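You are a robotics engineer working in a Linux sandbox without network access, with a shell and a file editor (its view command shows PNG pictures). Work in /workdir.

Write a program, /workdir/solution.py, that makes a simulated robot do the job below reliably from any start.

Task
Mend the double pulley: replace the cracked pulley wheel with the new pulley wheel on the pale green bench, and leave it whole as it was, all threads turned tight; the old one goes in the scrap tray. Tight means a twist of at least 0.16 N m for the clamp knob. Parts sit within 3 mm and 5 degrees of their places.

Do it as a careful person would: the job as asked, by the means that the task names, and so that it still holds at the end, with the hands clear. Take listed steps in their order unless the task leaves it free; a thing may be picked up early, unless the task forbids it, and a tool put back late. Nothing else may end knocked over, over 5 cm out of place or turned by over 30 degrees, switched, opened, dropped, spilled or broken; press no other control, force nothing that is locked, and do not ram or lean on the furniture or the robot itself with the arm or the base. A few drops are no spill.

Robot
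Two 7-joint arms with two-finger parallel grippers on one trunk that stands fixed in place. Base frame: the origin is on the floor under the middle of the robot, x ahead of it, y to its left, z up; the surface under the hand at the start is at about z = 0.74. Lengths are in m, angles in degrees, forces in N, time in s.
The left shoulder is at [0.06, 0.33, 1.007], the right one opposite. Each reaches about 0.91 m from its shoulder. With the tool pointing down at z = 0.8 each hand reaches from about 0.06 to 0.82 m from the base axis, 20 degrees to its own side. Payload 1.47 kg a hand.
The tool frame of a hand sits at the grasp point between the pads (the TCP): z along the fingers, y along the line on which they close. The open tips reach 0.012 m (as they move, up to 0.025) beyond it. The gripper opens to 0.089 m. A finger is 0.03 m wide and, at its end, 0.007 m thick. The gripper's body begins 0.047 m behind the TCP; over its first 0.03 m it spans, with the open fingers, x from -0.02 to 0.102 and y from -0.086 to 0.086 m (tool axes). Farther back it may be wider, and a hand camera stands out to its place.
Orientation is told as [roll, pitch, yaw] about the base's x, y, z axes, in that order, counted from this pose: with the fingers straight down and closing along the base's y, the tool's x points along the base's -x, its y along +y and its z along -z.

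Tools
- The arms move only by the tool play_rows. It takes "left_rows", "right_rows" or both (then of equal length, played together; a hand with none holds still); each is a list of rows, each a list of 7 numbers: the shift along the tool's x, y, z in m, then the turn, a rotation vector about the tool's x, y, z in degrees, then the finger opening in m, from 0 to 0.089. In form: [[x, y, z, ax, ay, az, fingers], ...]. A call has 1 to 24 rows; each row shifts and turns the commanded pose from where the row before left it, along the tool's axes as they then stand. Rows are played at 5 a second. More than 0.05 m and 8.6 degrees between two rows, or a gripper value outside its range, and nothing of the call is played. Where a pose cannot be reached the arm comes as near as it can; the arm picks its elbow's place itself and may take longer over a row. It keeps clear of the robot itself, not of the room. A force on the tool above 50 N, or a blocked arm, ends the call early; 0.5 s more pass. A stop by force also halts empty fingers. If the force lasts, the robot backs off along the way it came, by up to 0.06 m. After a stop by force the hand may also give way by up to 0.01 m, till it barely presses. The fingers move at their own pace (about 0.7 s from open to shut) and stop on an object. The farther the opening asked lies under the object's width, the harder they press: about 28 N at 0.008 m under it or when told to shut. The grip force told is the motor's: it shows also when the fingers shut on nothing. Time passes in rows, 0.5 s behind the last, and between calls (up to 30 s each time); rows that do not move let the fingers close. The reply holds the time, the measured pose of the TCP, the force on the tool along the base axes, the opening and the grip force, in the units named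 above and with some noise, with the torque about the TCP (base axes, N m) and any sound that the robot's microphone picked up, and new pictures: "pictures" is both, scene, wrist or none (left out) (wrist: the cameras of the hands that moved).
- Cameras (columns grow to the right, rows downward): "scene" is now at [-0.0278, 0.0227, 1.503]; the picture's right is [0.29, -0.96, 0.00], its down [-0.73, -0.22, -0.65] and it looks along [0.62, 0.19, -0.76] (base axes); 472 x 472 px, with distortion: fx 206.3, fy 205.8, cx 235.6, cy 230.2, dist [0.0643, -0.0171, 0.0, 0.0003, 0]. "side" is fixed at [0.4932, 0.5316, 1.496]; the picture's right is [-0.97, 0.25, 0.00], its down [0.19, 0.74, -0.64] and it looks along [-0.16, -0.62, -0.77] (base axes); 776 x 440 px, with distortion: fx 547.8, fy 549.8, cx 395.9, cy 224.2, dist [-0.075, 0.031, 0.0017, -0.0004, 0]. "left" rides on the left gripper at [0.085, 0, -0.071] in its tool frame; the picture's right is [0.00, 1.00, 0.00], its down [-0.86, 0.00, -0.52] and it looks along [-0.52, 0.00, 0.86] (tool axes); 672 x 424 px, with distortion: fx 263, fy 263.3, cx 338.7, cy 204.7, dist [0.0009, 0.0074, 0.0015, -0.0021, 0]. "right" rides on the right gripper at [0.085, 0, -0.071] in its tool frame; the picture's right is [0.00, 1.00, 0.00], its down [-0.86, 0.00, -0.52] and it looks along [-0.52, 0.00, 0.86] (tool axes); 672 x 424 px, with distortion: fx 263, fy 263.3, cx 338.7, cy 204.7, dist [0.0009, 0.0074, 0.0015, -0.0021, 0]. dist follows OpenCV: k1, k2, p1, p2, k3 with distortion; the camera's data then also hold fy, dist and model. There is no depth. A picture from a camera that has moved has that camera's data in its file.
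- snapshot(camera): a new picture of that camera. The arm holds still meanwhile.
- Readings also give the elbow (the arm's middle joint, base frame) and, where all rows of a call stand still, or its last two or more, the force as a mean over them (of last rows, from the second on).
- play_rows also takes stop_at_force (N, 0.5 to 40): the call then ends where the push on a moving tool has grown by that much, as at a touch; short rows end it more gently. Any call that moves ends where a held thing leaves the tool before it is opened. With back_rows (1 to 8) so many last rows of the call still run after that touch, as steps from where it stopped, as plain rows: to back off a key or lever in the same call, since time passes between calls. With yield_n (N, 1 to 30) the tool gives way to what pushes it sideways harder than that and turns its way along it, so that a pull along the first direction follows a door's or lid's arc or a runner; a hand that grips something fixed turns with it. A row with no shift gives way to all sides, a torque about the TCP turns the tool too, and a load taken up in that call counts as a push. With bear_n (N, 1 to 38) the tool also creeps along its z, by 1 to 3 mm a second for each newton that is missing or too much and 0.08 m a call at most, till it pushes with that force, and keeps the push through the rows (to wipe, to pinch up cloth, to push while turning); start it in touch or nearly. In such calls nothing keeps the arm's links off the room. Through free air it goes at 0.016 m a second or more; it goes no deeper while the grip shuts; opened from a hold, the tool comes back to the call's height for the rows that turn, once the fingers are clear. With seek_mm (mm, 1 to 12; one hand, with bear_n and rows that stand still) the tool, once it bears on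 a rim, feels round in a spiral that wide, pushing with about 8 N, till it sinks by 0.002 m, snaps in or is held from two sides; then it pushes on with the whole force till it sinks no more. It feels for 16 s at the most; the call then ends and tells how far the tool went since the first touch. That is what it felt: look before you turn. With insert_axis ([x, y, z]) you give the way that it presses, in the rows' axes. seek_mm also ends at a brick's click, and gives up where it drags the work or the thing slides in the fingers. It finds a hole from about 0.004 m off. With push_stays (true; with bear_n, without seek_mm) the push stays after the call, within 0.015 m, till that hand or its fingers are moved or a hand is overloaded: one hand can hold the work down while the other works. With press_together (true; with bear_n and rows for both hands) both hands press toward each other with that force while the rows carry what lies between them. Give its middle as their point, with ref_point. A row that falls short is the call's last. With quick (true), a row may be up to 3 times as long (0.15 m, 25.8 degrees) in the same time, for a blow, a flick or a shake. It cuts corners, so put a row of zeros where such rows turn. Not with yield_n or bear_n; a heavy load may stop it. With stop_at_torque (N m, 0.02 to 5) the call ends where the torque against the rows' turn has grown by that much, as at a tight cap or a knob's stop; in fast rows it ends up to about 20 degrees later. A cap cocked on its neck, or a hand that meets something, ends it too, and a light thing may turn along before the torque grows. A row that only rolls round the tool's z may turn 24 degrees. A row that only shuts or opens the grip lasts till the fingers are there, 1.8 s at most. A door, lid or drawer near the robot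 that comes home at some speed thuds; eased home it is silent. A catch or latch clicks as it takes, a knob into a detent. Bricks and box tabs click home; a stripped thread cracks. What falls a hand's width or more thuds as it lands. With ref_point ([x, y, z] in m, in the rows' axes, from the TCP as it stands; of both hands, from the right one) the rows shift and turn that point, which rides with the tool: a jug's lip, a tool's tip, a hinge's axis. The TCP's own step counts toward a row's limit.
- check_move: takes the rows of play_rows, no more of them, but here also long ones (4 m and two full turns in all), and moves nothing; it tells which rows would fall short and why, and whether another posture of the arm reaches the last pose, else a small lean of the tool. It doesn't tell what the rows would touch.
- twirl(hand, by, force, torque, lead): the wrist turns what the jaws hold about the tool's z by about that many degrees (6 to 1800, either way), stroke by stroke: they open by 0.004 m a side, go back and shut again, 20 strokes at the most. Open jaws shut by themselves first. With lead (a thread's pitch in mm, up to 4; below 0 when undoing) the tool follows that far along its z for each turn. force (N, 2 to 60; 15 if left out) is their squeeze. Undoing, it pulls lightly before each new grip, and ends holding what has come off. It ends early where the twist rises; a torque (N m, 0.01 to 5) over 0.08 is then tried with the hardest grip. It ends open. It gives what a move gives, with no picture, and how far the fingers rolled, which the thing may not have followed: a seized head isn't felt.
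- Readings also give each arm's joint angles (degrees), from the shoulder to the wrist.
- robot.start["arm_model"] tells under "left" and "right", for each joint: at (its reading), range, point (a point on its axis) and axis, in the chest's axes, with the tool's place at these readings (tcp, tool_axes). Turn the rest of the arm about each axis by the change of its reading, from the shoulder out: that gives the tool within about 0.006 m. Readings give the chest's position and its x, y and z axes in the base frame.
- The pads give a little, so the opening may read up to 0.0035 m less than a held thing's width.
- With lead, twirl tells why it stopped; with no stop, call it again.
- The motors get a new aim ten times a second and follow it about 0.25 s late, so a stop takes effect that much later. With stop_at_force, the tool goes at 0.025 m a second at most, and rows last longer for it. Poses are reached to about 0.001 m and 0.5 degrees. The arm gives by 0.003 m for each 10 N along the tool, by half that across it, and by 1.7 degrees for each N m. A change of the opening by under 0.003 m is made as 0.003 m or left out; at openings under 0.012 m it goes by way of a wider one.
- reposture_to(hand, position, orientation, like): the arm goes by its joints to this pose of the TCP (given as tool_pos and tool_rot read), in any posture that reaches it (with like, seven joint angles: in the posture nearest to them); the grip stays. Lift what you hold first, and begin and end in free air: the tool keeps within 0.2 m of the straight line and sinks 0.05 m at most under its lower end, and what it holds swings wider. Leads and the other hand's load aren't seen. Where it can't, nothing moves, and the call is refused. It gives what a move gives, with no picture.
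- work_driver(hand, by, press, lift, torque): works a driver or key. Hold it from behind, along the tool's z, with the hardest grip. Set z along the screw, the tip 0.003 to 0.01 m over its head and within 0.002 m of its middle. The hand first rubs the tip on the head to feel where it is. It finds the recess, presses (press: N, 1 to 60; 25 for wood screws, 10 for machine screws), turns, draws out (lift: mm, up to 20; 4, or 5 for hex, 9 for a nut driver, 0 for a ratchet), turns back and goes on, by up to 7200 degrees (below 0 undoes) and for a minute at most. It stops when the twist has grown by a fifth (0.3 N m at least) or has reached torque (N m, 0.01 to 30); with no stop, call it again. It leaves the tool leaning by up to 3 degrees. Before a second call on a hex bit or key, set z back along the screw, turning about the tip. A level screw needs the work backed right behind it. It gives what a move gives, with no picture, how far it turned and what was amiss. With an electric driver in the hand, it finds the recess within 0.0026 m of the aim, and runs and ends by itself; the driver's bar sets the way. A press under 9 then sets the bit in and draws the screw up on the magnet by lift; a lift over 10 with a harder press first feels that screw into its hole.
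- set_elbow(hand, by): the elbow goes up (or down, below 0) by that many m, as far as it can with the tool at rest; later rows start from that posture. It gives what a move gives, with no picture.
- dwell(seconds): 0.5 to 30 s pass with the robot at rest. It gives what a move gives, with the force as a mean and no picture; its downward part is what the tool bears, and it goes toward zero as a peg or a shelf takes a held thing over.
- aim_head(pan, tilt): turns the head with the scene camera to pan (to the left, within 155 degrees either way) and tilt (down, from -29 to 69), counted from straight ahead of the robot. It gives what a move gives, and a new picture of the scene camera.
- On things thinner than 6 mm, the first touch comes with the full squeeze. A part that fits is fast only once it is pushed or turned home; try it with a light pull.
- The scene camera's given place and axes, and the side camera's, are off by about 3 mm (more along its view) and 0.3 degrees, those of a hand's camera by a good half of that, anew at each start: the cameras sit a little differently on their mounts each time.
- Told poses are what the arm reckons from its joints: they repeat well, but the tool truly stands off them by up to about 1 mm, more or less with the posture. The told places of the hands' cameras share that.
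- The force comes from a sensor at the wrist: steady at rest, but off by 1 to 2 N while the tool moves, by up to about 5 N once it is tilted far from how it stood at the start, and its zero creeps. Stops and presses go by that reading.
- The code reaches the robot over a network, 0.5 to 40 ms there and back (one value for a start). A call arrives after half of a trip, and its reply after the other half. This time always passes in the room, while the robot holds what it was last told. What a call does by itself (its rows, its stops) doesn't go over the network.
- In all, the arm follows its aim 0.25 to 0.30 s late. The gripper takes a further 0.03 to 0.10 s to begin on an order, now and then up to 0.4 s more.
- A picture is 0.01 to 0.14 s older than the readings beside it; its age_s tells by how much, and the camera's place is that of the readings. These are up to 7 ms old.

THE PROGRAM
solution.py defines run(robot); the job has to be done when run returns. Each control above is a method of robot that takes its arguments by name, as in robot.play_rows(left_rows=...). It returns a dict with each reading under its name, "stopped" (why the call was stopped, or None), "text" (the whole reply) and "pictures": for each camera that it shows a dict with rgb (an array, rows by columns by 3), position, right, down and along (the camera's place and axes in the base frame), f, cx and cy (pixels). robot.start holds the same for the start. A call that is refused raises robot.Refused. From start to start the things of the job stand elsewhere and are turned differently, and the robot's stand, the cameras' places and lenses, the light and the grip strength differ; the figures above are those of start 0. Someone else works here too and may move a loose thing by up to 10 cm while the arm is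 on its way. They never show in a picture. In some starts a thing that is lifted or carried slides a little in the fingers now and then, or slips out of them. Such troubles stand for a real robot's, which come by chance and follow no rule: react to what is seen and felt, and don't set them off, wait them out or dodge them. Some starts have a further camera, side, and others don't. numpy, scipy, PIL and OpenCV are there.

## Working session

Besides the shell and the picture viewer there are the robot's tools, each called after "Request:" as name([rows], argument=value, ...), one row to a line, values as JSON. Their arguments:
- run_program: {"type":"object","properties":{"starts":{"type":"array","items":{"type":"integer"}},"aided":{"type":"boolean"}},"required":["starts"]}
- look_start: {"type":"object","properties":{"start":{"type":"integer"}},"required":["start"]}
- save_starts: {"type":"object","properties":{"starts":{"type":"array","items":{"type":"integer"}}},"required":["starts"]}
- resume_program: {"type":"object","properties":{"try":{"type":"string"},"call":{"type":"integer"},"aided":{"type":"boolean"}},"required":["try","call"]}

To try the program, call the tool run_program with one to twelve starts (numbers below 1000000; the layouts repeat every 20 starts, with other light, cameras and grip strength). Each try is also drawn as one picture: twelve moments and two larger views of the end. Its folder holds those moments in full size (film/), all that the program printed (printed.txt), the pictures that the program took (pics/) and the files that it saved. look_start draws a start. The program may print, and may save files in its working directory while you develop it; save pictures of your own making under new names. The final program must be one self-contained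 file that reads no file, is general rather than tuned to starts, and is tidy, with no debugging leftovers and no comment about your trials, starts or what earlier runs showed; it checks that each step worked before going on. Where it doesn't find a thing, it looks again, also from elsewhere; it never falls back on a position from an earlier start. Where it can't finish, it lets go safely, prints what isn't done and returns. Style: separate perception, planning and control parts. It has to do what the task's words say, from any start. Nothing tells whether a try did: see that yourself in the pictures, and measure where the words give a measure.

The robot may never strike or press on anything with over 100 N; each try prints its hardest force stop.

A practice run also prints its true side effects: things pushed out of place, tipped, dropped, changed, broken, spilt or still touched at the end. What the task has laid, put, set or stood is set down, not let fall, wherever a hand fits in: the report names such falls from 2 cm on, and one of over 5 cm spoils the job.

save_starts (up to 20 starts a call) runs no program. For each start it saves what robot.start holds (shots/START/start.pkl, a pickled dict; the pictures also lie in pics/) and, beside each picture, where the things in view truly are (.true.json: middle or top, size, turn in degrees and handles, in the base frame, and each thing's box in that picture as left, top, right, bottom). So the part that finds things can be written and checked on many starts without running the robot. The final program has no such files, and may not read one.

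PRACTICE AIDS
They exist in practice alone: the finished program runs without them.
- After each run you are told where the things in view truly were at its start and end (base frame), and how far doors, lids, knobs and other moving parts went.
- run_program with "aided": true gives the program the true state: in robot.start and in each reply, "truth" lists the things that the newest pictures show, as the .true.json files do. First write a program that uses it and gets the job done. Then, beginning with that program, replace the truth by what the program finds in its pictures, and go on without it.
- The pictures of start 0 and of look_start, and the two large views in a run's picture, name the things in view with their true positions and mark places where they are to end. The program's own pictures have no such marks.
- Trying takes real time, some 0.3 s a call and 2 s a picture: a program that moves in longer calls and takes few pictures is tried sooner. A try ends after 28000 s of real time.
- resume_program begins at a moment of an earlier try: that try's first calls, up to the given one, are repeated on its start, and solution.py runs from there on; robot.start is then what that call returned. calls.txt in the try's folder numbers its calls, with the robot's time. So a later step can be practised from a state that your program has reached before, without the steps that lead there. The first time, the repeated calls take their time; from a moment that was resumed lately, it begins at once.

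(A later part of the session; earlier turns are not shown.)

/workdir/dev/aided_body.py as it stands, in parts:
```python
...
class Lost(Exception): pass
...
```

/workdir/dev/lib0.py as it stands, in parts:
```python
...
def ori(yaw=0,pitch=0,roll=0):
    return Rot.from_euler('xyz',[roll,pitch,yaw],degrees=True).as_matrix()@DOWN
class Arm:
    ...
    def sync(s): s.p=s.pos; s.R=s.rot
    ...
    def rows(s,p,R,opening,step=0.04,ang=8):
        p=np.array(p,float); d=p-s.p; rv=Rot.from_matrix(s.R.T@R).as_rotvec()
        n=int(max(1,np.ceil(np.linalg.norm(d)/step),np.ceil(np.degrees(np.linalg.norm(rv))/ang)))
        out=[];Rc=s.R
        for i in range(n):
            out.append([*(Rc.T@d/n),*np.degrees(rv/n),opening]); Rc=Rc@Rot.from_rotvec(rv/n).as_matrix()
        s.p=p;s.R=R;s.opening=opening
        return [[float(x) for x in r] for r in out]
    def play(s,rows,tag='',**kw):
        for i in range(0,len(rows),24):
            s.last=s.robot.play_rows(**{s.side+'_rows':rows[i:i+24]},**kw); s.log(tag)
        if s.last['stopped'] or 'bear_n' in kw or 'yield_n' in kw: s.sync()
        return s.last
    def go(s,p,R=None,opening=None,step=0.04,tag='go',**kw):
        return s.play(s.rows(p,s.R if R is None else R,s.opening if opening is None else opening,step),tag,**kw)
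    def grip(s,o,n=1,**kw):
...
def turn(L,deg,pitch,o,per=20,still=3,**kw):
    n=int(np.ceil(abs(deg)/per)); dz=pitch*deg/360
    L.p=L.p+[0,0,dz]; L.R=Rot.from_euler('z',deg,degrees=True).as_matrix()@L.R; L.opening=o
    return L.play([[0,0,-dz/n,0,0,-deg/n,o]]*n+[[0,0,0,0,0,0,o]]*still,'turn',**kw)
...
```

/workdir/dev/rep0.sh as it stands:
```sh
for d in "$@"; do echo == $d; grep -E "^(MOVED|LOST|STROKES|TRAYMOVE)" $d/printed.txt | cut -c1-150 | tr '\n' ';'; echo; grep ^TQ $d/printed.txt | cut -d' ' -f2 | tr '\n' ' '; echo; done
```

View /workdir/runs/008_start1/film.png

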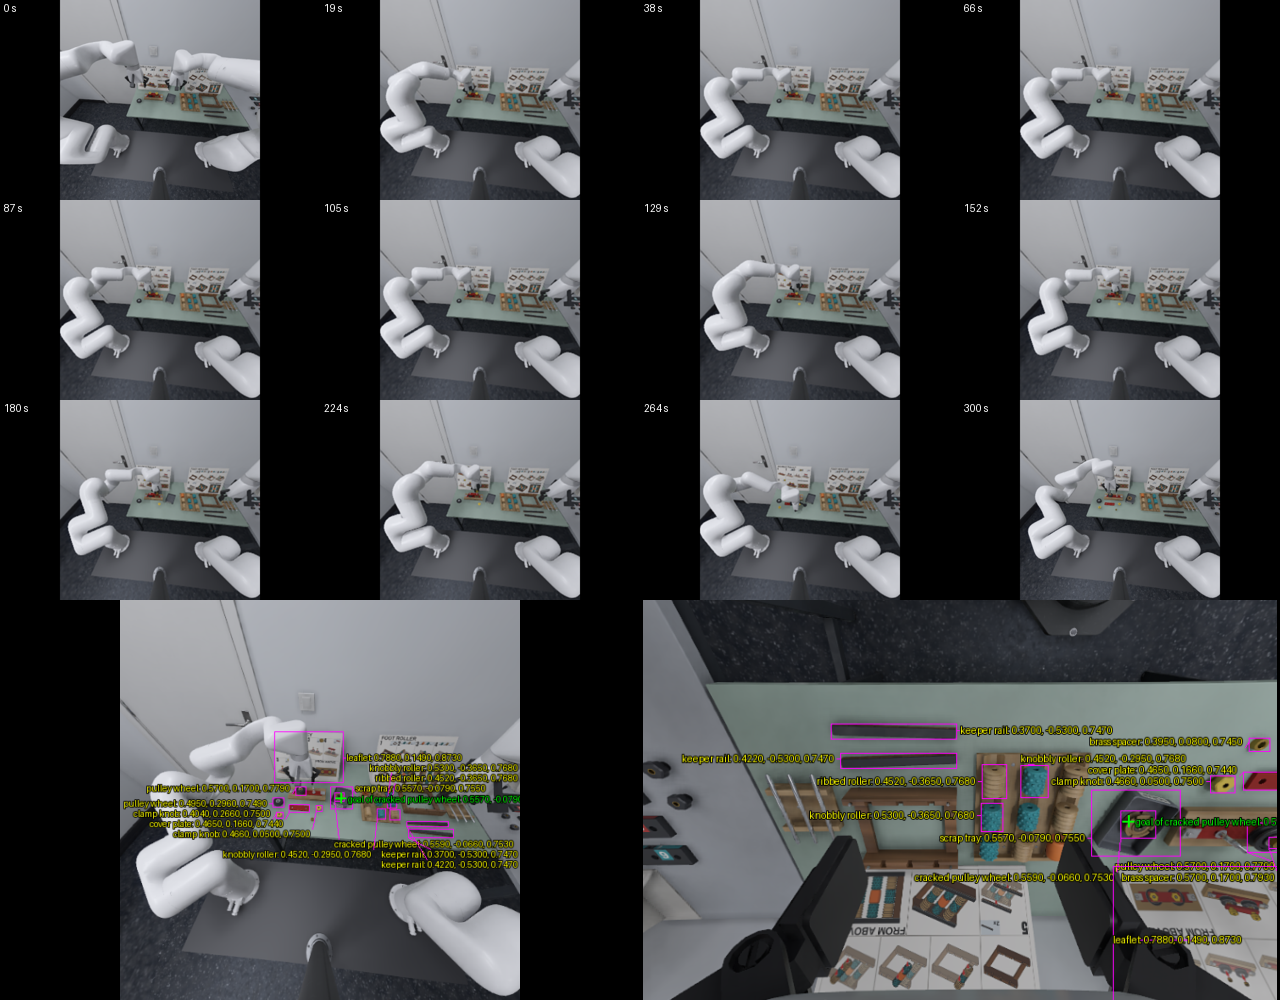

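```bash
cd /workdir; cat dev/lib0.py > solution.py; cat >> solution.py <<'E'
import time
def run(robot):
    L=Arm(robot,'left'); Rr=Arm(robot,'right'); Arm.log=lambda s,t:None
    J=lambda t:print(t,L.last['t'],L.last['left_joint angles'],L.last['left_elbow'],L.last['left_tool_pos'],round(time.time()-t0,1))
    t0=time.time()
    Rr.go([0.33,-0.42,1.08]); J('start')
    p=[0.57,0.09,0.88]
    for lo,span in ((30,180),(30,120),(-30,120)):
        L.go(p,ori(lo),opening=0.04); J('at')
        for i in range(6):
            turn(L,span,0,0.04,per=23,still=0)
            if i%5==0: J(' +')
            turn(L,-span,0,0.04,per=23,still=0)
            if i%5==0: J(' -')
        L.last=robot.reposture_to(hand='left',position=p,orientation=[0,0,90],like=[25,20,0,100,0,60,-70]); L.sync(); J('repost')
    print(L.last['text'][-300:])
    r=robot.check_move(left_rows=[[0.5,0,0,0,0,0,0.04],[0,0,0,0,0,170,0.04]]); print(r)
    r=robot.check_move(left_rows=[[0.05,0,0,0,0,0,0.04]]); print(r)
    r=robot.snapshot(camera='left'); print(r['text'],list(r)); J('snap')
    r=robot.play_rows(left_rows=[[0,0,0,0,0,0,0.04]],pictures='wrist'); print(list(r['pictures'])); J('rows+pic')
E
```

```text
(no output)
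```

Request:
run_program(starts=[1], aided=true)

```text
start 1: the program ran to its end; ended at 90 s after 47 calls; force stops 0; side effects: none; picture: runs/009_start1/film.png
truly, at the start (base frame, m): cover plate middle [0.57, 0.13, 0.802], turned -90.0 degrees; pulley wheel middle [0.57, 0.17, 0.779], turned -90.0 degrees; pulley wheel middle [0.495, 0.296, 0.749], turned -116.0 degrees; clamp knob middle [0.57, 0.17, 0.817], turned -90.0 degrees; clamp knob middle [0.57, 0.09, 0.817], turned -90.0 degrees; cracked pulley wheel middle [0.57, 0.09, 0.779], turned -90.0 degrees; scrap tray top [0.557, -0.079, 0.744], turned -106.0 degrees; ribbed roller middle [0.452, -0.225, 0.768], turned -90.0 degrees; scrap tray middle [0.557, -0.079, 0.755], turned -106.0 degrees; ribbed roller middle [0.53, -0.225, 0.768], turned -90.0 degrees; smooth roller middle [0.608, -0.225, 0.768], turned -90.0 degrees; knobbly roller middle [0.452, -0.295, 0.768], turned -90.0 degrees; knobbly roller middle [0.53, -0.295, 0.768], turned -90.0 degrees; ribbed roller middle [0.608, -0.295, 0.768], turned -90.0 degrees; ribbed roller middle [0.452, -0.365, 0.768], turned -90.0 degrees; knobbly roller middle [0.53, -0.365, 0.768], turned -90.0 degrees
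truly, at the end (base frame, m): cover plate middle [0.57, 0.13, 0.802], turned -90.0 degrees; pulley wheel middle [0.57, 0.17, 0.779], turned -90.0 degrees; pulley wheel middle [0.495, 0.296, 0.749], turned -116.0 degrees; brass spacer middle [0.57, 0.09, 0.793], turned -90.0 degrees; clamp knob middle [0.57, 0.17, 0.817], turned -90.0 degrees; clamp knob middle [0.57, 0.09, 0.817], turned -90.0 degrees; cracked pulley wheel middle [0.57, 0.09, 0.779], turned -90.0 degrees; scrap tray top [0.557, -0.079, 0.744], turned -106.0 degrees; scrap tray middle [0.557, -0.079, 0.755], turned -106.0 degrees; leaflet middle [0.788, 0.149, 0.873], turned -90.0 degrees; smooth roller middle [0.608, -0.225, 0.768], turned -90.0 degrees; ribbed roller middle [0.53, -0.225, 0.768], turned -90.0 degrees; ribbed roller middle [0.452, -0.365, 0.768], turned -90.0 degrees; keeper rail middle [0.37, -0.53, 0.747], turned -92.0 degrees; ribbed roller middle [0.452, -0.225, 0.768], turned -90.0 degrees; knobbly roller middle [0.452, -0.295, 0.768], turned -90.0 degrees
.802], 'size': [0.116, 0.034, 0.008], 'yaw': -90.0, 'tilt': 0, 'foot_top_z': [0.798, 0.806]}, {'name': 'pulley wheel', 'centre': [0.57, 0.17, 0.779], 'size': [0.058, 0.058, 0.018], 'yaw': -90.0, 'tilt': 0, 'foot_top_z': [0.77, 0.788]}, {'name': 'pulley wheel', 'centre': [0.495, 0.296, 0.749], 'size': [0.058, 0.058, 0.018], 'yaw': -116.0, 'tilt': 0, 'foot_top_z': [0.74, 0.758]}, {'name': 'clamp knob', 'centre': [0.57, 0.17, 0.817], 'size': [0.032, 0.028, 0.021], 'yaw': -90.0, 'tilt': 0, 'foot_top_z': [0.806, 0.827]}, {'name': 'clamp knob', 'centre': [0.57, 0.09, 0.817], 'size': [0.032, 0.028, 0.021], 'yaw': -90.0, 'tilt': 0, 'foot_top_z': [0.806, 0.827]}, {'name': 'cracked pulley wheel', 'centre': [0.57, 0.09, 0.779], 'size':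 [0.058, 0.058, 0.018], 'yaw': -90.0, 'tilt': 0, 'foot_top_z': [0.77, 0.788]}, {'name': 'scrap tray', 'top': [0.557, -0.079, 0.744], 'size': [0.094, 0.124], 'yaw': -106.0}, {'name': 'scrap tray', 'centre': [0.557, -0.079, 0.755], 'size': [0.1, 0.13, 0.03], 'yaw': -106.0, 'tilt': 0, 'foot_top_z': [0.74, 0.77]}, {'name': 'leaflet', 'centre': [0.788, 0.149, 0.873], 'size': [0.42, 0.193, 0.265], 'yaw': -90.0, 'tilt': 0, 'foot_top_z': [0.74, 1.005]}, {'name': 'smooth roller', 'centre': [0.608, -0.225, 0.768], 'size': [0.04, 0.038, 0.046], 'yaw': -90.0, 'tilt': 90, 'foot_top_z': [0.749, 0.787]}, {'name': 'ribbed roller', 'centre': [0.53, -0.225, 0.768], 'size': [0.04, 0.038, 0.046], 'yaw': -90.0, 'tilt': 90, 'foot_top_z': [0.749, 0.787]}, {'name': 'ribbed roller', 'centre': [0.452, -0.365, 0.768], 'size': [0.04, 0.038, 0.046], 'yaw': -90.0, 'tilt': 90, 'foot_top_z': [0.749, 0.787]}, {'name': 'keeper rail', 'centre': [0.37, -0.53, 0.747], 'size': [0.2, 0.016, 0.014], 'yaw': -92.0, 'tilt': 0, 'foot_top_z': [0.74, 0.754]}, {'name': 'ribbed roller', 'centre': [0.452, -0.225, 0.768], 'size': [0.04, 0.038, 0.046], 'yaw': -90.0, 'tilt': 90, 'foot_top_z': [0.749, 0.787]}, {'name': 'knobbly roller', 'centre': [0.452, -0.295, 0.768], 'size': [0.04, 0.038, 0.046], 'yaw': -90.0, 'tilt': 90, 'foot_top_z': [0.749, 0.787]}, {'name': 'keeper rail', 'centre': [0.422, -0.53, 0.747], 'size': [0.2, 0.016, 0.014], 'yaw': -88.0, 'tilt': 0, 'foot_top_z': [0.74, 0.754]}], 'pictures': {}}
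taken ['stopped', 'text', 'taken', 'truth', 'pictures']
snap 89.0 [25.5, 22.7, -0.4, 101.7, 0.0, 55.5, -64.9] [0.2058, 0.261, 1.257] [0.5707, 0.0899, 0.8803] 62.2
['left']
rows+pic 89.0 [25.5, 22.7, -0.4, 101.7, 0.0, 55.5, -64.9] [0.2058, 0.261, 1.257] [0.5707, 0.0899, 0.8803] 63.5
```

```bash
cd /workdir; sed "s/'truth'.*//" runs/009*/printed.txt | cut -c1-700 | head -34
```

```text
start 0.0 [85.2, -35.1, -48.0, 116.9, -25.3, 88.4, -136.3] [0.0871, 0.472, 1.267] [0.4145, 0.2064, 1.081] 2.0
at 6.1 [71.7, 35.9, -56.8, 100.3, 33.5, 62.4, -146.4] [0.1629, 0.159, 1.228] [0.5699, 0.0898, 0.8804] 3.7
 + 9.0 [82.4, 58.4, -81.4, 97.5, 59.0, 78.9, 20.5] [0.1451, 0.0851, 1.1539] [0.5697, 0.0903, 0.8798] 5.9
 - 11.1 [71.7, 36.3, -56.9, 100.1, 33.7, 62.7, -146.5] [0.163, 0.1571, 1.2259] [0.5694, 0.09, 0.8793] 7.3
 + 30.4 [82.7, 59.3, -82.3, 97.6, 59.9, 79.3, 20.2] [0.1439, 0.083, 1.1509] [0.57, 0.0905, 0.8798] 21.0
 - 32.5 [72.5, 37.0, -58.2, 100.0, 34.9, 63.3, -147.2] [0.1622, 0.154, 1.2241] [0.5693, 0.0897, 0.8794] 22.6
repost 34.8 [26.8, 22.5, -1.9, 102.2, 1.0, 55.1, -65.4] [0.2039, 0.2589, 1.2578] [0.5693, 0.0902, 0.8798] 24.3
at 36.9 [18.3, 22.9, 7.9, 101.7, -4.1, 55.6, -122.2] [0.2121, 0.2719, 1.257] [0.5705, 0.0903, 0.88] 25.5
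 + 38.7 [34.9, 23.2, -11.1, 101.7, 5.2, 55.6, -8.2] [0.1991, 0.2451, 1.2562] [0.5706, 0.0894, 0.8795] 26.9
 - 40.4 [17.3, 23.1, 9.2, 101.6, -4.6, 55.7, -122.1] [0.2131, 0.274, 1.2562] [0.5705, 0.0895, 0.88] 27.9
 + 56.2 [33.2, 23.1, -9.2, 101.6, 4.2, 55.7, -7.6] [0.2009, 0.248, 1.2559] [0.5706, 0.0904, 0.8797] 38.9
 - 58.0 [17.9, 23.0, 8.5, 101.7, -4.4, 55.5, -122.2] [0.212, 0.273, 1.256] [0.5704, 0.0901, 0.8797] 40.1
repost 59.8 [24.9, 22.9, 0.4, 101.5, -0.2, 55.8, -64.7] [0.2071, 0.261, 1.2558] [0.5701, 0.0901, 0.8797] 41.4
at 63.5 [0.5, 25.2, 28.5, 101.9, -14.4, 56.3, -175.4] [0.2261, 0.3041, 1.2519] [0.5697, 0.0907, 0.8794] 43.7
 + 65.2 [16.0, 22.8, 10.5, 102.1, -4.9, 55.1, -61.2] [0.212, 0.2761, 1.2572] [0.5699, 0.0898, 0.8802] 45.0
 - 67.1 [-1.2, 25.6, 30.5, 101.7, -15.1, 56.6, -174.9] [0.2281, 0.3071, 1.252] [0.57, 0.0907, 0.8795] 46.2
 + 84.4 [16.1, 23.1, 10.5, 101.7, -5.0, 55.6, -60.9] [0.2129, 0.2758, 1.2559] [0.5704, 0.0898, 0.8804] 57.5
 - 86.1 [-1.1, 25.6, 30.6, 101.7, -15.2, 56.6, -174.8] [0.2279, 0.3069, 1.2519] [0.5696, 0.0889, 0.88] 58.7
repost 89.0 [25.5, 22.7, -0.4, 101.7, 0.0, 55.5, -64.9] [0.2058, 0.261, 1.257] [0.5707, 0.0899, 0.8803] 60.9
.03, 0.03, 0.0]
right_grip_width: 0.0888
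right_grasp_force: 0.0
right_joint angles: [29.6, -47.0, -29.9, 130.2, -21.4, 92.3, -172.9]
right_elbow: [-0.086, -0.4429, 1.24]
chest position: [-0.0001, 0.0, 1.0069]
chest axes: [[1.0, 0.0, 0.0], [0.0, 1.0, 0.0], [0.0, 0.0, 1.0]]
head pan, tilt: [4.6, 51.7]
{'stopped': None, 'text': 'left hand would fall short: row 1, 2 (row 1: the arm is stretched; short by 0.24 m and 0.0 degrees; no clear posture reaches the last pose from here)', 'left hand would fall short': 'row 1, 2 (row 1: the arm is stretched; short by 0.24 m and 0.0 degrees; no clear posture reaches the last pose from here)', 
{'stopped': None, 'text': 'every row is in reach', 'every row is in reach': '', 
taken ['stopped', 'text', 'taken', 
snap 89.0 [25.5, 22.7, -0.4, 101.7, 0.0, 55.5, -64.9] [0.2058, 0.261, 1.257] [0.5707, 0.0899, 0.8803] 62.2
['left']
rows+pic 89.0 [25.5, 22.7, -0.4, 101.7, 0.0, 55.5, -64.9] [0.2058, 0.261, 1.257] [0.5707, 0.0899, 0.8803] 63.5
```

```bash
cd /workdir; python - <<'E'
s=open('dev/lib0.py').read()
s=s.replace("        if s.last['stopped'] or 'bear_n'","        if 'out of reach' in s.last['text'] or 'passed its limit' in s.last['text']: raise Lost(s.last['text'][-200:].replace('\\n',' '))\n        if s.last['stopped'] or 'bear_n'")
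s=s.replace("        return s.play(s.rows(p,s.R if R","        if s.p[2]>0.87 and abs(s.last[s.side+'_joint angles'][2])>30:\n            j=s.last[s.side+'_joint angles']; s.last=s.robot.set_elbow(hand=s.side,by=0.2); print('ELBOW',j,s.last[s.side+'_joint angles'],s.pos-s.p)\n        return s.play(s.rows(p,s.R if R")
open('dev/lib0.py','w').write(s)
E
cat dev/lib0.py dev/aided_body.py > solution.py; echo "
_run=run
def run(robot):
    _run(robot); print(' '*3000+'.')" >> solution.py
```

```text
(no output)
```

Request:
run_program(starts=[2,3,4,5,6,11], aided=true)

```text
start 2: the program ran to its end; ended at 743 s after 440 calls; force stops 0; side effects: none; picture: runs/010_start2/film.png
truly, at the start (base frame, m): cover plate middle [0.57, 0.08, 0.802], turned -90.0 degrees; pulley wheel middle [0.57, 0.12, 0.779], turned -90.0 degrees; pulley wheel middle [0.727, 0.301, 0.749], turned 54.0 degrees; clamp knob middle [0.57, 0.12, 0.817], turned -90.0 degrees; clamp knob middle [0.57, 0.04, 0.817], turned -90.0 degrees; cracked pulley wheel middle [0.57, 0.04, 0.779], turned -90.0 degrees; scrap tray top [0.515, -0.141, 0.744], turned -68.0 degrees; scrap tray middle [0.515, -0.141, 0.755], turned -68.0 degrees; ribbed roller middle [0.452, -0.275, 0.768], turned -90.0 degrees; ribbed roller middle [0.53, -0.275, 0.768], turned -90.0 degrees; smooth roller middle [0.608, -0.275, 0.768], turned -90.0 degrees; knobbly roller middle [0.452, -0.345, 0.768], turned -90.0 degrees; knobbly roller middle [0.53, -0.345, 0.768], turned -90.0 degrees; leaflet middle [0.746, 0.015, 0.873], turned -86.0 degrees; ribbed roller middle [0.608, -0.345, 0.768], turned -90.0 degrees; ribbed roller middle [0.452, -0.415, 0.768], turned -90.0 degrees
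truly, at the end (base frame, m): cover plate middle [0.57, 0.08, 0.802], turned -90.0 degrees; pulley wheel middle [0.57, 0.12, 0.779], turned -90.0 degrees; pulley wheel middle [0.57, 0.04, 0.779], turned -116.0 degrees; clamp knob middle [0.57, 0.12, 0.82], turned -149.0 degrees; clamp knob middle [0.57, 0.04, 0.817], turned 150.0 degrees; cracked pulley wheel middle [0.515, -0.142, 0.753], turned -68.0 degrees; scrap tray top [0.515, -0.141, 0.744], turned -68.0 degrees; leaflet middle [0.773, 0.031, 0.873], turned -93.0 degrees; scrap tray middle [0.515, -0.141, 0.755], turned -68.0 degrees; ribbed roller middle [0.53, -0.275, 0.768], turned -90.0 degrees; smooth roller middle [0.608, -0.275, 0.768], turned -90.0 degrees; ribbed roller middle [0.452, -0.415, 0.768], turned -90.0 degrees; knobbly roller middle [0.452, -0.345, 0.768], turned -90.0 degrees; ribbed roller middle [0.452, -0.275, 0.768], turned -90.0 degrees; knobbly roller middle [0.53, -0.415, 0.768], turned -90.0 degrees; keeper rail middle [0.37, -0.58, 0.747], turned -92.0 degrees
truly, parts that move: light switch rocker turns from -7 (shut) to 7 (open) degrees: 7 at the start, 7 to 7 on the way, 7 at the end; door lever turns from 0 (shut) to 40 (open) degrees: -0 at the start, -0 to -0 on the way, -0 at the end
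                                                                                                                                                                                                                                                                                                                                                                                                                                                                                                                                                                                                                                                                                                                                                                                                                                                                                                                                                                                                                                                                                                                                                                                                                                                                                                                                                                                                                                                                                                                                                                                                                                                                                                                                                                                                                                                                                                                                                                                                                                                                                                                                                                                                                                                                                                                                                                                                                                                                                                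                                                                                                  .

start 3: the program ran to its end; ended at 760 s after 466 calls; force stops 0; side effects: none; picture: runs/010_start3/film.png
truly, at the start (base frame, m): cover plate middle [0.52, 0.08, 0.802], turned -90.0 degrees; pulley wheel middle [0.52, 0.12, 0.779], turned -90.0 degrees; pulley wheel middle [0.457, 0.269, 0.749], turned -55.0 degrees; clamp knob middle [0.52, 0.12, 0.817], turned -90.0 degrees; clamp knob middle [0.52, 0.04, 0.817], turned -90.0 degrees; cracked pulley wheel middle [0.52, 0.04, 0.779], turned -90.0 degrees; scrap tray top [0.486, -0.154, 0.744], turned -86.0 degrees; ribbed roller middle [0.402, -0.275, 0.768], turned -90.0 degrees; scrap tray middle [0.486, -0.154, 0.755], turned -86.0 degrees; ribbed roller middle [0.48, -0.275, 0.768], turned -90.0 degrees; knobbly roller middle [0.402, -0.345, 0.768], turned -90.0 degrees; smooth roller middle [0.558, -0.275, 0.768], turned -90.0 degrees; knobbly roller middle [0.48, -0.345, 0.768], turned -90.0 degrees; light switch rocker middle [0.833, 0.1, 1.143], turned to 7.0 degrees (shut -7.0, open 7.0); leaflet middle [0.734, 0.017, 0.873], turned -89.0 degrees; ribbed roller middle [0.558, -0.345, 0.768], turned -90.0 degrees
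truly, at the end (base frame, m): cover plate middle [0.52, 0.08, 0.802], turned -91.0 degrees; pulley wheel middle [0.52, 0.12, 0.779], turned -90.0 degrees; pulley wheel middle [0.52, 0.04, 0.779], turned -54.0 degrees; clamp knob middle [0.52, 0.12, 0.82], turned 19.0 degrees; clamp knob middle [0.52, 0.04, 0.817], turned 149.0 degrees; cracked pulley wheel middle [0.486, -0.155, 0.753], turned -86.0 degrees; scrap tray top [0.486, -0.154, 0.744], turned -86.0 degrees; leaflet middle [0.734, 0.017, 0.873], turned -89.0 degrees; scrap tray middle [0.486, -0.154, 0.755], turned -86.0 degrees; ribbed roller middle [0.402, -0.415, 0.768], turned -90.0 degrees; knobbly roller middle [0.402, -0.345, 0.768], turned -90.0 degrees; smooth roller middle [0.558, -0.275, 0.768], turned -90.0 degrees; ribbed roller middle [0.48, -0.275, 0.768], turned -90.0 degrees; knobbly roller middle [0.48, -0.415, 0.768], turned -90.0 degrees; ribbed roller middle [0.402, -0.275, 0.768], turned -90.0 degrees; knobbly roller middle [0.48, -0.345, 0.768], turned -90.0 degrees
truly, parts that move: light switch rocker turns from -7 (shut) to 7 (open) degrees: 7 at the start, 7 to 7 on the way, 7 at the end
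                                                                                                                                                                                                                                                                                                                                                                                                                                                                                                                                                                                                                                                                                                                                                                                                                                                                                                                                                                                                                                                                                                                                                                                                                                                                                                                                                                                                                                                                                                                                                                                                                                                                                                                                                                                                                                                                                                                                                                                                                                                                                                                                                                                                                                                                                                                                                                                                                                                                                                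                                                                                                  .

start 4: the program ran to its end; ended at 757 s after 470 calls; force stops 0; side effects: none; picture: runs/010_start4/film.png
truly, at the start (base frame, m): cover plate middle [0.52, 0.13, 0.802], turned -90.0 degrees; pulley wheel middle [0.52, 0.17, 0.779], turned -90.0 degrees; pulley wheel middle [0.425, 0.281, 0.749], turned 126.0 degrees; clamp knob middle [0.52, 0.17, 0.817], turned -90.0 degrees; clamp knob middle [0.52, 0.09, 0.817], turned -90.0 degrees; cracked pulley wheel middle [0.52, 0.09, 0.779], turned -90.0 degrees; scrap tray top [0.456, -0.08, 0.744], turned -99.0 degrees; scrap tray middle [0.456, -0.08, 0.755], turned -99.0 degrees; ribbed roller middle [0.48, -0.225, 0.768], turned -90.0 degrees; ribbed roller middle [0.402, -0.225, 0.768], turned -90.0 degrees; smooth roller middle [0.558, -0.225, 0.768], turned -90.0 degrees; knobbly roller middle [0.48, -0.295, 0.768], turned -90.0 degrees; knobbly roller middle [0.402, -0.295, 0.768], turned -90.0 degrees; ribbed roller middle [0.558, -0.295, 0.768], turned -90.0 degrees; leaflet middle [0.688, 0.056, 0.873], turned -94.0 degrees; knobbly roller middle [0.48, -0.365, 0.768], turned -90.0 degrees
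truly, at the end (base frame, m): cover plate middle [0.52, 0.131, 0.802], turned -91.0 degrees; pulley wheel middle [0.52, 0.17, 0.779], turned -90.0 degrees; pulley wheel middle [0.52, 0.09, 0.779], turned 126.0 degrees; brass spacer middle [0.519, 0.09, 0.793], turned -87.0 degrees; clamp knob middle [0.52, 0.17, 0.819], turned 47.0 degrees; clamp knob middle [0.52, 0.09, 0.817], turned 135.0 degrees; cracked pulley wheel middle [0.456, -0.08, 0.753], turned -99.0 degrees; scrap tray top [0.456, -0.08, 0.744], turned -99.0 degrees; leaflet middle [0.688, 0.056, 0.873], turned -94.0 degrees; scrap tray middle [0.456, -0.08, 0.755], turned -99.0 degrees; ribbed roller middle [0.402, -0.365, 0.768], turned -90.0 degrees; smooth roller middle [0.558, -0.225, 0.768], turned -90.0 degrees; ribbed roller middle [0.48, -0.225, 0.768], turned -90.0 degrees; knobbly roller middle [0.402, -0.295, 0.768], turned -90.0 degrees; knobbly roller middle [0.48, -0.365, 0.768], turned -90.0 degrees; keeper rail middle [0.32, -0.53, 0.747], turned -92.0 degrees
truly, parts that move: light switch rocker turns from -7 (shut) to 7 (open) degrees: 7 at the start, 7 to 7 on the way, 7 at the end
                                                                                                                                                                                                                                                                                                                                                                                                                                                                                                                                                                                                                                                                                                                                                                                                                                                                                                                                                                                                                                                                                                                                                                                                                                                    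                                                                                                                                                                                                                                                                                                                                                                                                                                                                                                                                                                                                                                                                                                                                                                                                                                                                                                                                                                                                                                                                                                                                                                                                                                                                                                                                              .

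start 5: the program ran to its end; ended at 727 s after 448 calls; force stops 0; side effects: none; picture: runs/010_start5/film.png
truly, at the start (base frame, m): cover plate middle [0.47, 0.08, 0.802], turned -90.0 degrees; pulley wheel middle [0.47, 0.12, 0.779], turned -90.0 degrees; pulley wheel middle [0.366, -0.01, 0.749], turned 79.0 degrees; clamp knob middle [0.47, 0.12, 0.817], turned -90.0 degrees; clamp knob middle [0.47, 0.04, 0.817], turned -90.0 degrees; cracked pulley wheel middle [0.47, 0.04, 0.779], turned -90.0 degrees; scrap tray top [0.443, -0.13, 0.744], turned -77.0 degrees; scrap tray middle [0.443, -0.13, 0.755], turned -77.0 degrees; ribbed roller middle [0.352, -0.275, 0.768], turned -90.0 degrees; ribbed roller middle [0.43, -0.275, 0.768], turned -90.0 degrees; leaflet middle [0.636, 0.023, 0.873], turned -92.0 degrees; smooth roller middle [0.508, -0.275, 0.768], turned -90.0 degrees; knobbly roller middle [0.352, -0.345, 0.768], turned -90.0 degrees; knobbly roller middle [0.43, -0.345, 0.768], turned -90.0 degrees; ribbed roller middle [0.508, -0.345, 0.768], turned -90.0 degrees
truly, at the end (base frame, m): cover plate middle [0.47, 0.08, 0.802], turned -90.0 degrees; pulley wheel middle [0.47, 0.12, 0.779], turned -90.0 degrees; pulley wheel middle [0.47, 0.04, 0.779], turned 77.0 degrees; clamp knob middle [0.47, 0.12, 0.817], turned -115.0 degrees; clamp knob middle [0.47, 0.04, 0.817], turned 150.0 degrees; cracked pulley wheel middle [0.442, -0.13, 0.753], turned -77.0 degrees; scrap tray top [0.443, -0.13, 0.744], turned -77.0 degrees; leaflet middle [0.636, 0.023, 0.873], turned -92.0 degrees; scrap tray middle [0.443, -0.13, 0.755], turned -77.0 degrees; ribbed roller middle [0.352, -0.415, 0.768], turned -90.0 degrees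; knobbly roller middle [0.352, -0.345, 0.768], turned -90.0 degrees; knobbly roller middle [0.43, -0.415, 0.768], turned -90.0 degrees; smooth roller middle [0.508, -0.275, 0.768], turned -90.0 degrees; ribbed roller middle [0.43, -0.275, 0.768], turned -90.0 degrees; knobbly roller middle [0.43, -0.345, 0.768], turned -90.0 degrees; ribbed roller middle [0.352, -0.275, 0.768], turned -90.0 degrees
                                                                                                                                                                                                                                                                                                                                                                                                                                                                                                                                                                                                                                                                                                                                                                                                                                                                                                                                                                                                                                                                                                                                                                                                                                                                                                                                                                                                                                                                                                                                                                                                                                                                                                                                                                                                                                                                                                                                                                                                                                                                             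                                                                                                                                                                                                                                                                                                                                                                                                                                                                                                                     .

start 6: the program ran to its end; ended at 22 s after 20 calls; force stops 0; side effects: none; picture: runs/010_start6/film.png
truly, at the start (base frame, m): cover plate middle [0.47, 0.13, 0.802], turned -90.0 degrees; pulley wheel middle [0.47, 0.17, 0.779], turned -90.0 degrees; pulley wheel middle [0.413, 0.309, 0.749], turned -126.0 degrees; clamp knob middle [0.47, 0.17, 0.817], turned -90.0 degrees; clamp knob middle [0.47, 0.09, 0.817], turned -90.0 degrees; cracked pulley wheel middle [0.47, 0.09, 0.779], turned -90.0 degrees; scrap tray top [0.388, -0.079, 0.744], turned -72.0 degrees; scrap tray middle [0.388, -0.079, 0.755], turned -72.0 degrees; ribbed roller middle [0.43, -0.225, 0.768], turned -90.0 degrees; smooth roller middle [0.508, -0.225, 0.768], turned -90.0 degrees; leaflet middle [0.668, 0.042, 0.873], turned -92.0 degrees; ribbed roller middle [0.352, -0.225, 0.768], turned -90.0 degrees; knobbly roller middle [0.43, -0.295, 0.768], turned -90.0 degrees; ribbed roller middle [0.508, -0.295, 0.768], turned -90.0 degrees; knobbly roller middle [0.352, -0.295, 0.768], turned -90.0 degrees; knobbly roller middle [0.43, -0.365, 0.768], turned -90.0 degrees
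truly, at the end (base frame, m): cover plate middle [0.47, 0.13, 0.802], turned -90.0 degrees; pulley wheel middle [0.47, 0.17, 0.779], turned -90.0 degrees; pulley wheel middle [0.413, 0.309, 0.749], turned -126.0 degrees; brass spacer middle [0.47, 0.09, 0.793], turned -90.0 degrees; clamp knob middle [0.47, 0.17, 0.817], turned -90.0 degrees; clamp knob middle [0.47, 0.09, 0.817], turned -90.0 degrees; cracked pulley wheel middle [0.47, 0.09, 0.779], turned -90.0 degrees; scrap tray top [0.388, -0.079, 0.744], turned -72.0 degrees; ribbed roller middle [0.352, -0.365, 0.768], turned -90.0 degrees; knobbly roller middle [0.43, -0.365, 0.768], turned -90.0 degrees; knobbly roller middle [0.352, -0.295, 0.768], turned -90.0 degrees; knobbly roller middle [0.43, -0.295, 0.768], turned -90.0 degrees; keeper rail middle [0.322, -0.53, 0.747], turned -88.0 degrees; keeper rail middle [0.27, -0.53, 0.747], turned -92.0 degrees; knobbly roller middle [0.508, -0.365, 0.768], turned -90.0 degrees; roller frame middle [0.465, -0.53, 0.766], turned -90.0 degrees
truly, parts that move: light switch rocker turns from -7 (shut) to 7 (open) degrees: 7 at the start, 7 to 7 on the way, 7 at the end
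                                                                                                                                                                                                                                                                                                                                                                                                                                                                                                                                                                                                                                                                                                                                                                                                                                                                                                                                                                                                                                                                                                                                                                                                                                                                                                                                                                                                                                                                                                                                                                                                                                                                                                                                                                                                                                                                                                                                                                                                                                                                                                                                                                                                                                                                                                                                                                                                                                                                                                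                                                                                                  .

start 11: the program ran to its end; ended at 772 s after 462 calls; force stops 0; side effects: none; picture: runs/010_start11/film.png
truly, at the start (base frame, m): cover plate middle [0.52, -0.02, 0.802], turned -90.0 degrees; pulley wheel middle [0.52, 0.02, 0.779], turned -90.0 degrees; pulley wheel middle [0.359, -0.071, 0.749], turned -177.0 degrees; clamp knob middle [0.52, 0.02, 0.817], turned -90.0 degrees; clamp knob middle [0.52, -0.06, 0.817], turned -90.0 degrees; cracked pulley wheel middle [0.52, -0.06, 0.779], turned -90.0 degrees; scrap tray top [0.426, -0.248, 0.744], turned -87.0 degrees; leaflet middle [0.721, 0.006, 0.873], turned -88.0 degrees; scrap tray middle [0.426, -0.248, 0.755], turned -87.0 degrees; ribbed roller middle [0.402, -0.375, 0.768], turned -90.0 degrees; ribbed roller middle [0.48, -0.375, 0.768], turned -90.0 degrees; light switch rocker middle [0.834, 0.0, 1.143], turned to 7.0 degrees (shut -7.0, open 7.0); knobbly roller middle [0.402, -0.445, 0.768], turned -90.0 degrees; smooth roller middle [0.558, -0.375, 0.768], turned -90.0 degrees; knobbly roller middle [0.48, -0.445, 0.768], turned -90.0 degrees
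truly, at the end (base frame, m): cover plate middle [0.52, -0.02, 0.802], turned -91.0 degrees; pulley wheel middle [0.52, 0.02, 0.779], turned -90.0 degrees; pulley wheel middle [0.52, -0.06, 0.779], turned -178.0 degrees; clamp knob middle [0.52, 0.02, 0.817], turned 150.0 degrees; clamp knob middle [0.52, -0.06, 0.817], turned 96.0 degrees; cracked pulley wheel middle [0.426, -0.248, 0.753], turned -87.0 degrees; scrap tray top [0.426, -0.248, 0.744], turned -87.0 degrees; leaflet middle [0.721, 0.006, 0.873], turned -88.0 degrees; scrap tray middle [0.426, -0.248, 0.755], turned -87.0 degrees; knobbly roller middle [0.402, -0.445, 0.768], turned -90.0 degrees; ribbed roller middle [0.402, -0.375, 0.768], turned -90.0 degrees; ribbed roller middle [0.402, -0.515, 0.768], turned -90.0 degrees; smooth roller middle [0.558, -0.375, 0.768], turned -90.0 degrees; ribbed roller middle [0.48, -0.375, 0.768], turned -90.0 degrees; knobbly roller middle [0.48, -0.445, 0.768], turned -90.0 degrees; knobbly roller middle [0.48, -0.515, 0.768], turned -90.0 degrees
truly, parts that move: light switch rocker turns from -7 (shut) to 7 (open) degrees: 7 at the start, 7 to 7 on the way, 7 at the end
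                                                                                                                                                                                                                                                                                                                                                                                                                                                                                                                                                                                                                                                                                                                                                                                                                                                                                                                                                                                                                                                                                                                                                                                                                                                                                                                                                                                                                                                                                                                                                                                                                                                                                                                                                                                                                                                                                                                                                                                                                                                                                                                                                                                                                                                                                                                                                                                                                                                                                                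                                                                                                  .
```

```bash
cd /workdir; sh dev/rep0.sh runs/010*; grep -h ELBOW runs/010_start[25]/printed.txt | cut -c1-150 | head -12
```

```text
== runs/010_start11
STROKES 12;STROKES 13;TRAYMOVE [0. 0.];MOVED late pulley wheel 0.043863424398922594 {'name': 'pulley wheel', 'centre': [0.341, -0.031, 0.749], 'size': [0.058, 0.058, 0.018], 'yaw': -178.0, ;MOVED pulley wheel 0.019697715603592215 {'name': 'pulley wheel', 'centre': [0.333, -0.013, 0.749], 'size': [0.058, 0.058, 0.018], 'yaw': -178.0, 'tilt;STROKES 12;STROKES 12;
0.22 0.23 0.24 0.24 0.29 0.24 0.67 0.01 0.02 0.02 0.01 0.03 0.04 0.03 0.04 0.03 0.03 0.04 0.05 
== runs/010_start2
STROKES 12;STROKES 12;TRAYMOVE [0. 0.];STROKES 10;STROKES 12;
0.03 0.05 0.04 0.05 0.07 0.07 0.05 0.08 0.07 0.08 0.07 0.07 0.12 0.14 0.16 0.21 0.22 0.22 0.22 0.28 0.41 
== runs/010_start3
STROKES 12;STROKES 12;TRAYMOVE [0. 0.];STROKES 11;STROKES 12;
0.05 0.05 0.05 0.06 0.06 0.07 0.07 0.08 0.07 0.09 0.1 0.08 0.18 0.17 0.23 0.25 0.28 0.27 0.57 
== runs/010_start4
STROKES 12;STROKES 12;TRAYMOVE [0. 0.];STROKES 10;STROKES 12;
0.03 0.02 0.03 0.03 0.03 0.04 0.05 0.05 0.05 0.05 0.02 0.08 0.18 0.19 0.21 0.23 0.25 0.24 0.25 0.66 
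== runs/010_start5
STROKES 12;STROKES 12;TRAYMOVE [0. 0.];STROKES 12;STROKES 12;
0.05 0.06 0.08 0.1 0.1 0.12 0.14 0.14 0.16 0.16 0.17 0.17 0.23 0.24 0.26 0.3 0.28 0.27 0.68 
== runs/010_start6
LOST .224] left joints allow a turn about the tool's z of: [360.0, 0.0] chest position: [0.0001, -0.0001, 1.007] chest axes: [[1.0, 0.0, 0.0], [0.0, 1;

ELBOW [82.6, -37.2, -50.1, 127.2, -28.1, 80.1, -135.7] [41.8, -22.6, -19.9, 128.6, -7.9, 73.0, -154.3] [-2.e-04 -4.e-04  1.e-04]
ELBOW [59.4, -48.1, -37.0, 142.1, -26.9, 80.7, -142.6] [30.2, -38.1, -16.3, 143.4, -10.4, 73.8, -159.7] [ 0.0003  0.     -0.0003]
```

```bash
cd /workdir; for s in 2 4; do grep -v ^PIC runs/010_start$s/printed.txt | grep -m1 -A75 "INS clamp" | grep -E "^(INS|HELD|turn|grip.*w 0.02)" | sed 's/ mF None//; s/(left hand).*asked//; s/stop  \[\]//; s/ t [0-9.]* / /' | cut -c1-135 | head -23 | awk 'NR<8 || /turn/'; echo; done;  grep -v ^PIC runs/010_start6/printed.txt | grep "out of reach" | cut -c1-400
```

```text
INS clamp knob [0.5699, 0.1211, 0.8415] [0.4, -0.1, 91.1] F [10.3, 2.9, -2.0] T [-0.01, 0.08, 0.01] w 0.0276 27.6 mF [0.32, 0.47, 3.68]
HELD clamp knob inserted [ 1.1 -0.2 16.5] tilt 0 w 0.0276 [0.57, 0.12, 0.825]
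grip [0.5659, 0.1178, 0.8414] [-0.2, -0.4, -150.5] F [-1.0, 2.5, 1.2] T [0.05, 0.05, 0.01] w 0.0276 20.2 mF [-0.73, 1.71, 0.94] 
turn [0.5739, 0.1223, 0.841] [0.0, -0.7, 30.2] F [15.2, 5.3, 0.0] T [0.03, -0.17, 0.02] w 0.0276 19.4 
turn [0.571, 0.1206, 0.8402] [0.1, -0.5, 30.1] F [7.3, 4.3, 0.0] T [0.06, -0.2, 0.0] w 0.0276 19.6 
grip [0.5648, 0.1171, 0.8394] [-0.4, -0.2, -150.6] F [-1.9, 2.4, 1.3] T [0.06, 0.13, -0.01] w 0.0276 27.6 mF [-1.78, 1.86, 1.11] 
turn [0.575, 0.1231, 0.8387] [0.0, -0.7, 30.3] F [16.6, 5.7, -0.4] T [0.05, -0.18, 0.02] w 0.0276 27.2 
turn [0.5744, 0.1227, 0.8374] [-0.2, -0.8, 30.3] F [15.9, 4.7, 0.0] T [0.08, -0.24, 0.03] w 0.0316 28.2 
turn [0.5738, 0.1222, 0.8368] [0.0, -0.7, 30.2] F [14.5, 5.0, -0.1] T [0.06, -0.22, 0.03] w 0.0276 24.3 
turn [0.5747, 0.1228, 0.8351] [-0.1, -0.6, 30.3] F [15.9, 4.0, 0.0] T [0.05, -0.27, 0.05] w 0.0316 27.8 
turn [0.5728, 0.1219, 0.8343] [0.0, -0.6, 30.1] F [13.5, 4.6, -0.2] T [-0.03, 0.02, 0.02] w 0.0276 25.4 
turn [0.5745, 0.1227, 0.8329] [0.0, -0.6, 30.3] F [14.4, 5.6, -0.2] T [0.01, -0.17, 0.04] w 0.0312 27.8 
turn [0.5727, 0.1217, 0.8321] [-0.1, -0.6, 30.0] F [10.9, 5.0, -0.3] T [0.05, -0.31, 0.0] w 0.0276 24.1 
turn [0.5649, 0.1234, 0.8308] [-0.3, -0.3, 147.2] F [-0.3, 0.7, 0.0] T [0.0, -0.01, -0.05] w 0.0316 28.1 stop stopped in row 5 ; the co
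turn [0.565, 0.1235, 0.8308] [-0.3, -0.2, 145.3] F [0.3, 0.7, -0.1] T [0.0, -0.03, 0.03] w 0.0316 27.8 mF [0.22, 0.65, -0.13] 
turn [0.5651, 0.1238, 0.8308] [-0.3, -0.3, 142.7] F [-1.0, 2.3, 0.5] T [-0.01, 0.0, 0.05] w 0.0316 27.7 mF [-0.6, 1.7, 0.35] 
turn [0.5654, 0.1239, 0.8309] [-0.3, -0.3, 140.2] F [-1.0, 2.5, 0.4] T [-0.04, -0.01, 0.04] w 0.0316 27.2 mF [-1.07, 2.44, 0.43] 
turn [0.5655, 0.124, 0.8309] [-0.3, -0.2, 137.9] F [1.3, 2.3, -0.1] T [0.01, 0.03, 0.05] w 0.0316 27.7 mF [1.26, 2.32, -0.13] 
turn [0.5657, 0.1242, 0.8309] [-0.3, -0.2, 135.4] F [1.4, 2.5, -0.4] T [0.01, 0.03, 0.07] w 0.0316 28.3 mF [1.48, 2.51, -0.2] 
turn [0.5659, 0.1244, 0.8308] [-0.3, -0.2, 132.8] F [1.3, 2.8, 0.0] T [0.01, 0.01, 0.07] w 0.0316 28.1 mF [1.59, 2.78, -0.07] 
turn [0.5661, 0.1246, 0.8307] [-0.3, -0.2, 130.3] F [1.7, 2.5, -0.2] T [0.03, 0.03, 0.05] w 0.0316 27.9 mF [1.7, 2.47, -0.23] 
turn [0.5663, 0.1248, 0.8307] [-0.3, -0.1, 128.0] F [1.8, 2.4, 0.1] T [0.02, 0.06, 0.08] w 0.0316 27.5 mF [1.82, 2.31, 0.0] 
turn [0.5665, 0.1249, 0.8307] [-0.3, -0.1, 125.3] F [3.9, 2.6, -0.2] T [0.03, 0.0, 0.07] w 0.0316 27.9 mF [3.82, 2.45, -0.19] 

INS clamp knob [0.5203, 0.1745, 0.8433] [0.2, -0.8, 91.5] F [-7.0, 8.8, 7.7] T [-0.04, 0.21, -0.03] w 0.0276 22.2 mF [0.31, 0.88, 3.46]
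HELD clamp knob inserted [ 4.7  0.4 18.2] tilt 1 w 0.0276 [0.52, 0.17, 0.825]
turn [0.5167, 0.168, 0.8409] [0.1, 0.2, 29.9] F [-12.4, 8.1, 8.5] T [0.12, 0.23, 0.05] w 0.0276 22.2 
turn [0.5205, 0.1705, 0.8396] [0.1, -0.1, 30.1] F [-3.6, 10.6, 4.4] T [0.11, 0.28, 0.01] w 0.0315 27.4 
turn [0.5168, 0.168, 0.8391] [0.1, 0.0, 29.9] F [-9.3, 7.9, 4.2] T [0.11, 0.2, 0.06] w 0.0276 21.8 
turn [0.5207, 0.1703, 0.8376] [0.1, -0.2, 30.3] F [-2.0, 9.9, 1.7] T [0.18, 0.2, 0.02] w 0.0315 28.1 
turn [0.5208, 0.1701, 0.8369] [0.0, -0.1, 30.0] F [-4.0, 10.2, 4.0] T [0.13, 0.05, 0.01] w 0.0315 28.0 
turn [0.5174, 0.1685, 0.8356] [0.0, 0.2, 30.1] F [-10.2, 8.9, 6.9] T [0.08, 0.13, 0.05] w 0.0276 22.0 
turn [0.5168, 0.1681, 0.835] [0.2, 0.4, 30.0] F [-11.2, 9.0, 7.1] T [0.11, 0.18, 0.08] w 0.0276 21.8 
turn [0.52, 0.1702, 0.8334] [0.0, -0.1, 30.1] F [-5.7, 10.6, 5.4] T [0.17, 0.19, 0.02] w 0.0312 27.8 
turn [0.5208, 0.1705, 0.832] [-0.1, -0.2, 30.1] F [-4.1, 10.6, 4.5] T [0.11, -0.05, 0.01] w 0.0315 28.1 
turn [0.5191, 0.1667, 0.8308] [-0.1, 0.0, 76.9] F [-0.7, 1.2, -0.1] T [-0.09, -0.03, -0.02] w 0.0276 21.5 stop stopped in row 11 ; the 
turn [0.5189, 0.1668, 0.8308] [-0.2, 0.0, 74.3] F [0.5, 0.5, -0.5] T [-0.07, 0.08, 0.03] w 0.0276 22.0 mF [0.33, 0.56, -0.37] 
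turn [0.5188, 0.1668, 0.8308] [-0.2, 0.0, 72.0] F [-0.1, 0.4, -0.3] T [-0.05, 0.05, 0.02] w 0.0276 21.7 mF [0.05, 0.28, -0.19] 
turn [0.5187, 0.1669, 0.8308] [-0.1, 0.0, 69.3] F [-2.4, 0.7, 0.6] T [-0.08, 0.04, 0.03] w 0.0276 21.7 mF [-2.38, 0.51, 0.72] 
turn [0.5186, 0.1669, 0.8308] [-0.1, 0.0, 67.1] F [-2.3, 0.5, 0.5] T [-0.01, 0.03, 0.03] w 0.0276 22.0 mF [-2.32, 0.63, 0.56] 
turn [0.5185, 0.1671, 0.8311] [-0.1, 0.0, 64.2] F [-1.9, 0.8, 1.0] T [-0.05, 0.06, 0.03] w 0.0276 21.9 mF [-2.29, 0.71, 0.74] 
turn [0.5184, 0.1672, 0.8311] [-0.1, 0.0, 61.9] F [-2.2, 0.9, 0.9] T [-0.07, 0.03, 0.04] w 0.0276 21.9 mF [-2.31, 0.93, 0.86] 
turn [0.5183, 0.1672, 0.8311] [-0.1, 0.0, 59.5] F [-3.2, 2.2, 1.0] T [-0.06, -0.02, 0.05] w 0.0276 21.8 mF [-3.16, 2.18, 1.18] 
turn [0.5182, 0.1673, 0.8311] [-0.1, 0.0, 56.8] F [-3.1, 2.2, 1.1] T [-0.08, -0.02, 0.05] w 0.0276 21.9 mF [-3.05, 2.18, 1.06] 
turn [0.5181, 0.1674, 0.8311] [-0.1, 0.0, 54.4] F [-3.4, 2.6, 0.8] T [-0.11, -0.07, 0.05] w 0.0276 21.8 mF [-3.35, 2.55, 0.93] 
turn [0.5177, 0.1675, 0.831] [-0.1, 0.0, 52.0] F [-2.9, 3.2, 0.9] T [-0.18, 0.01, 0.05] w 0.0276 22.2 mF [-2.99, 2.88, 0.83] 
turn [0.5176, 0.1676, 0.831] [0.0, 0.1, 49.6] F [-4.5, 2.6, 1.7] T [-0.05, 0.08, 0.02] w 0.0276 21.8 mF [-5.3, 2.58, 2.1] 

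go t 16.0 [0.4804, 0.2621, 0.9585] [-0.2, -0.1, 43.7] F [-0.1, 0.0, -0.1] T [0.0, -0.01, -0.01] w 0.06 0.0 mF None stop  ['left hand out of reach, approached as far as the arm can: row 6 (row 6: joint 7 at its end (1 is at the shoulder); short by 0.004 m and 1.0 degrees)']
```

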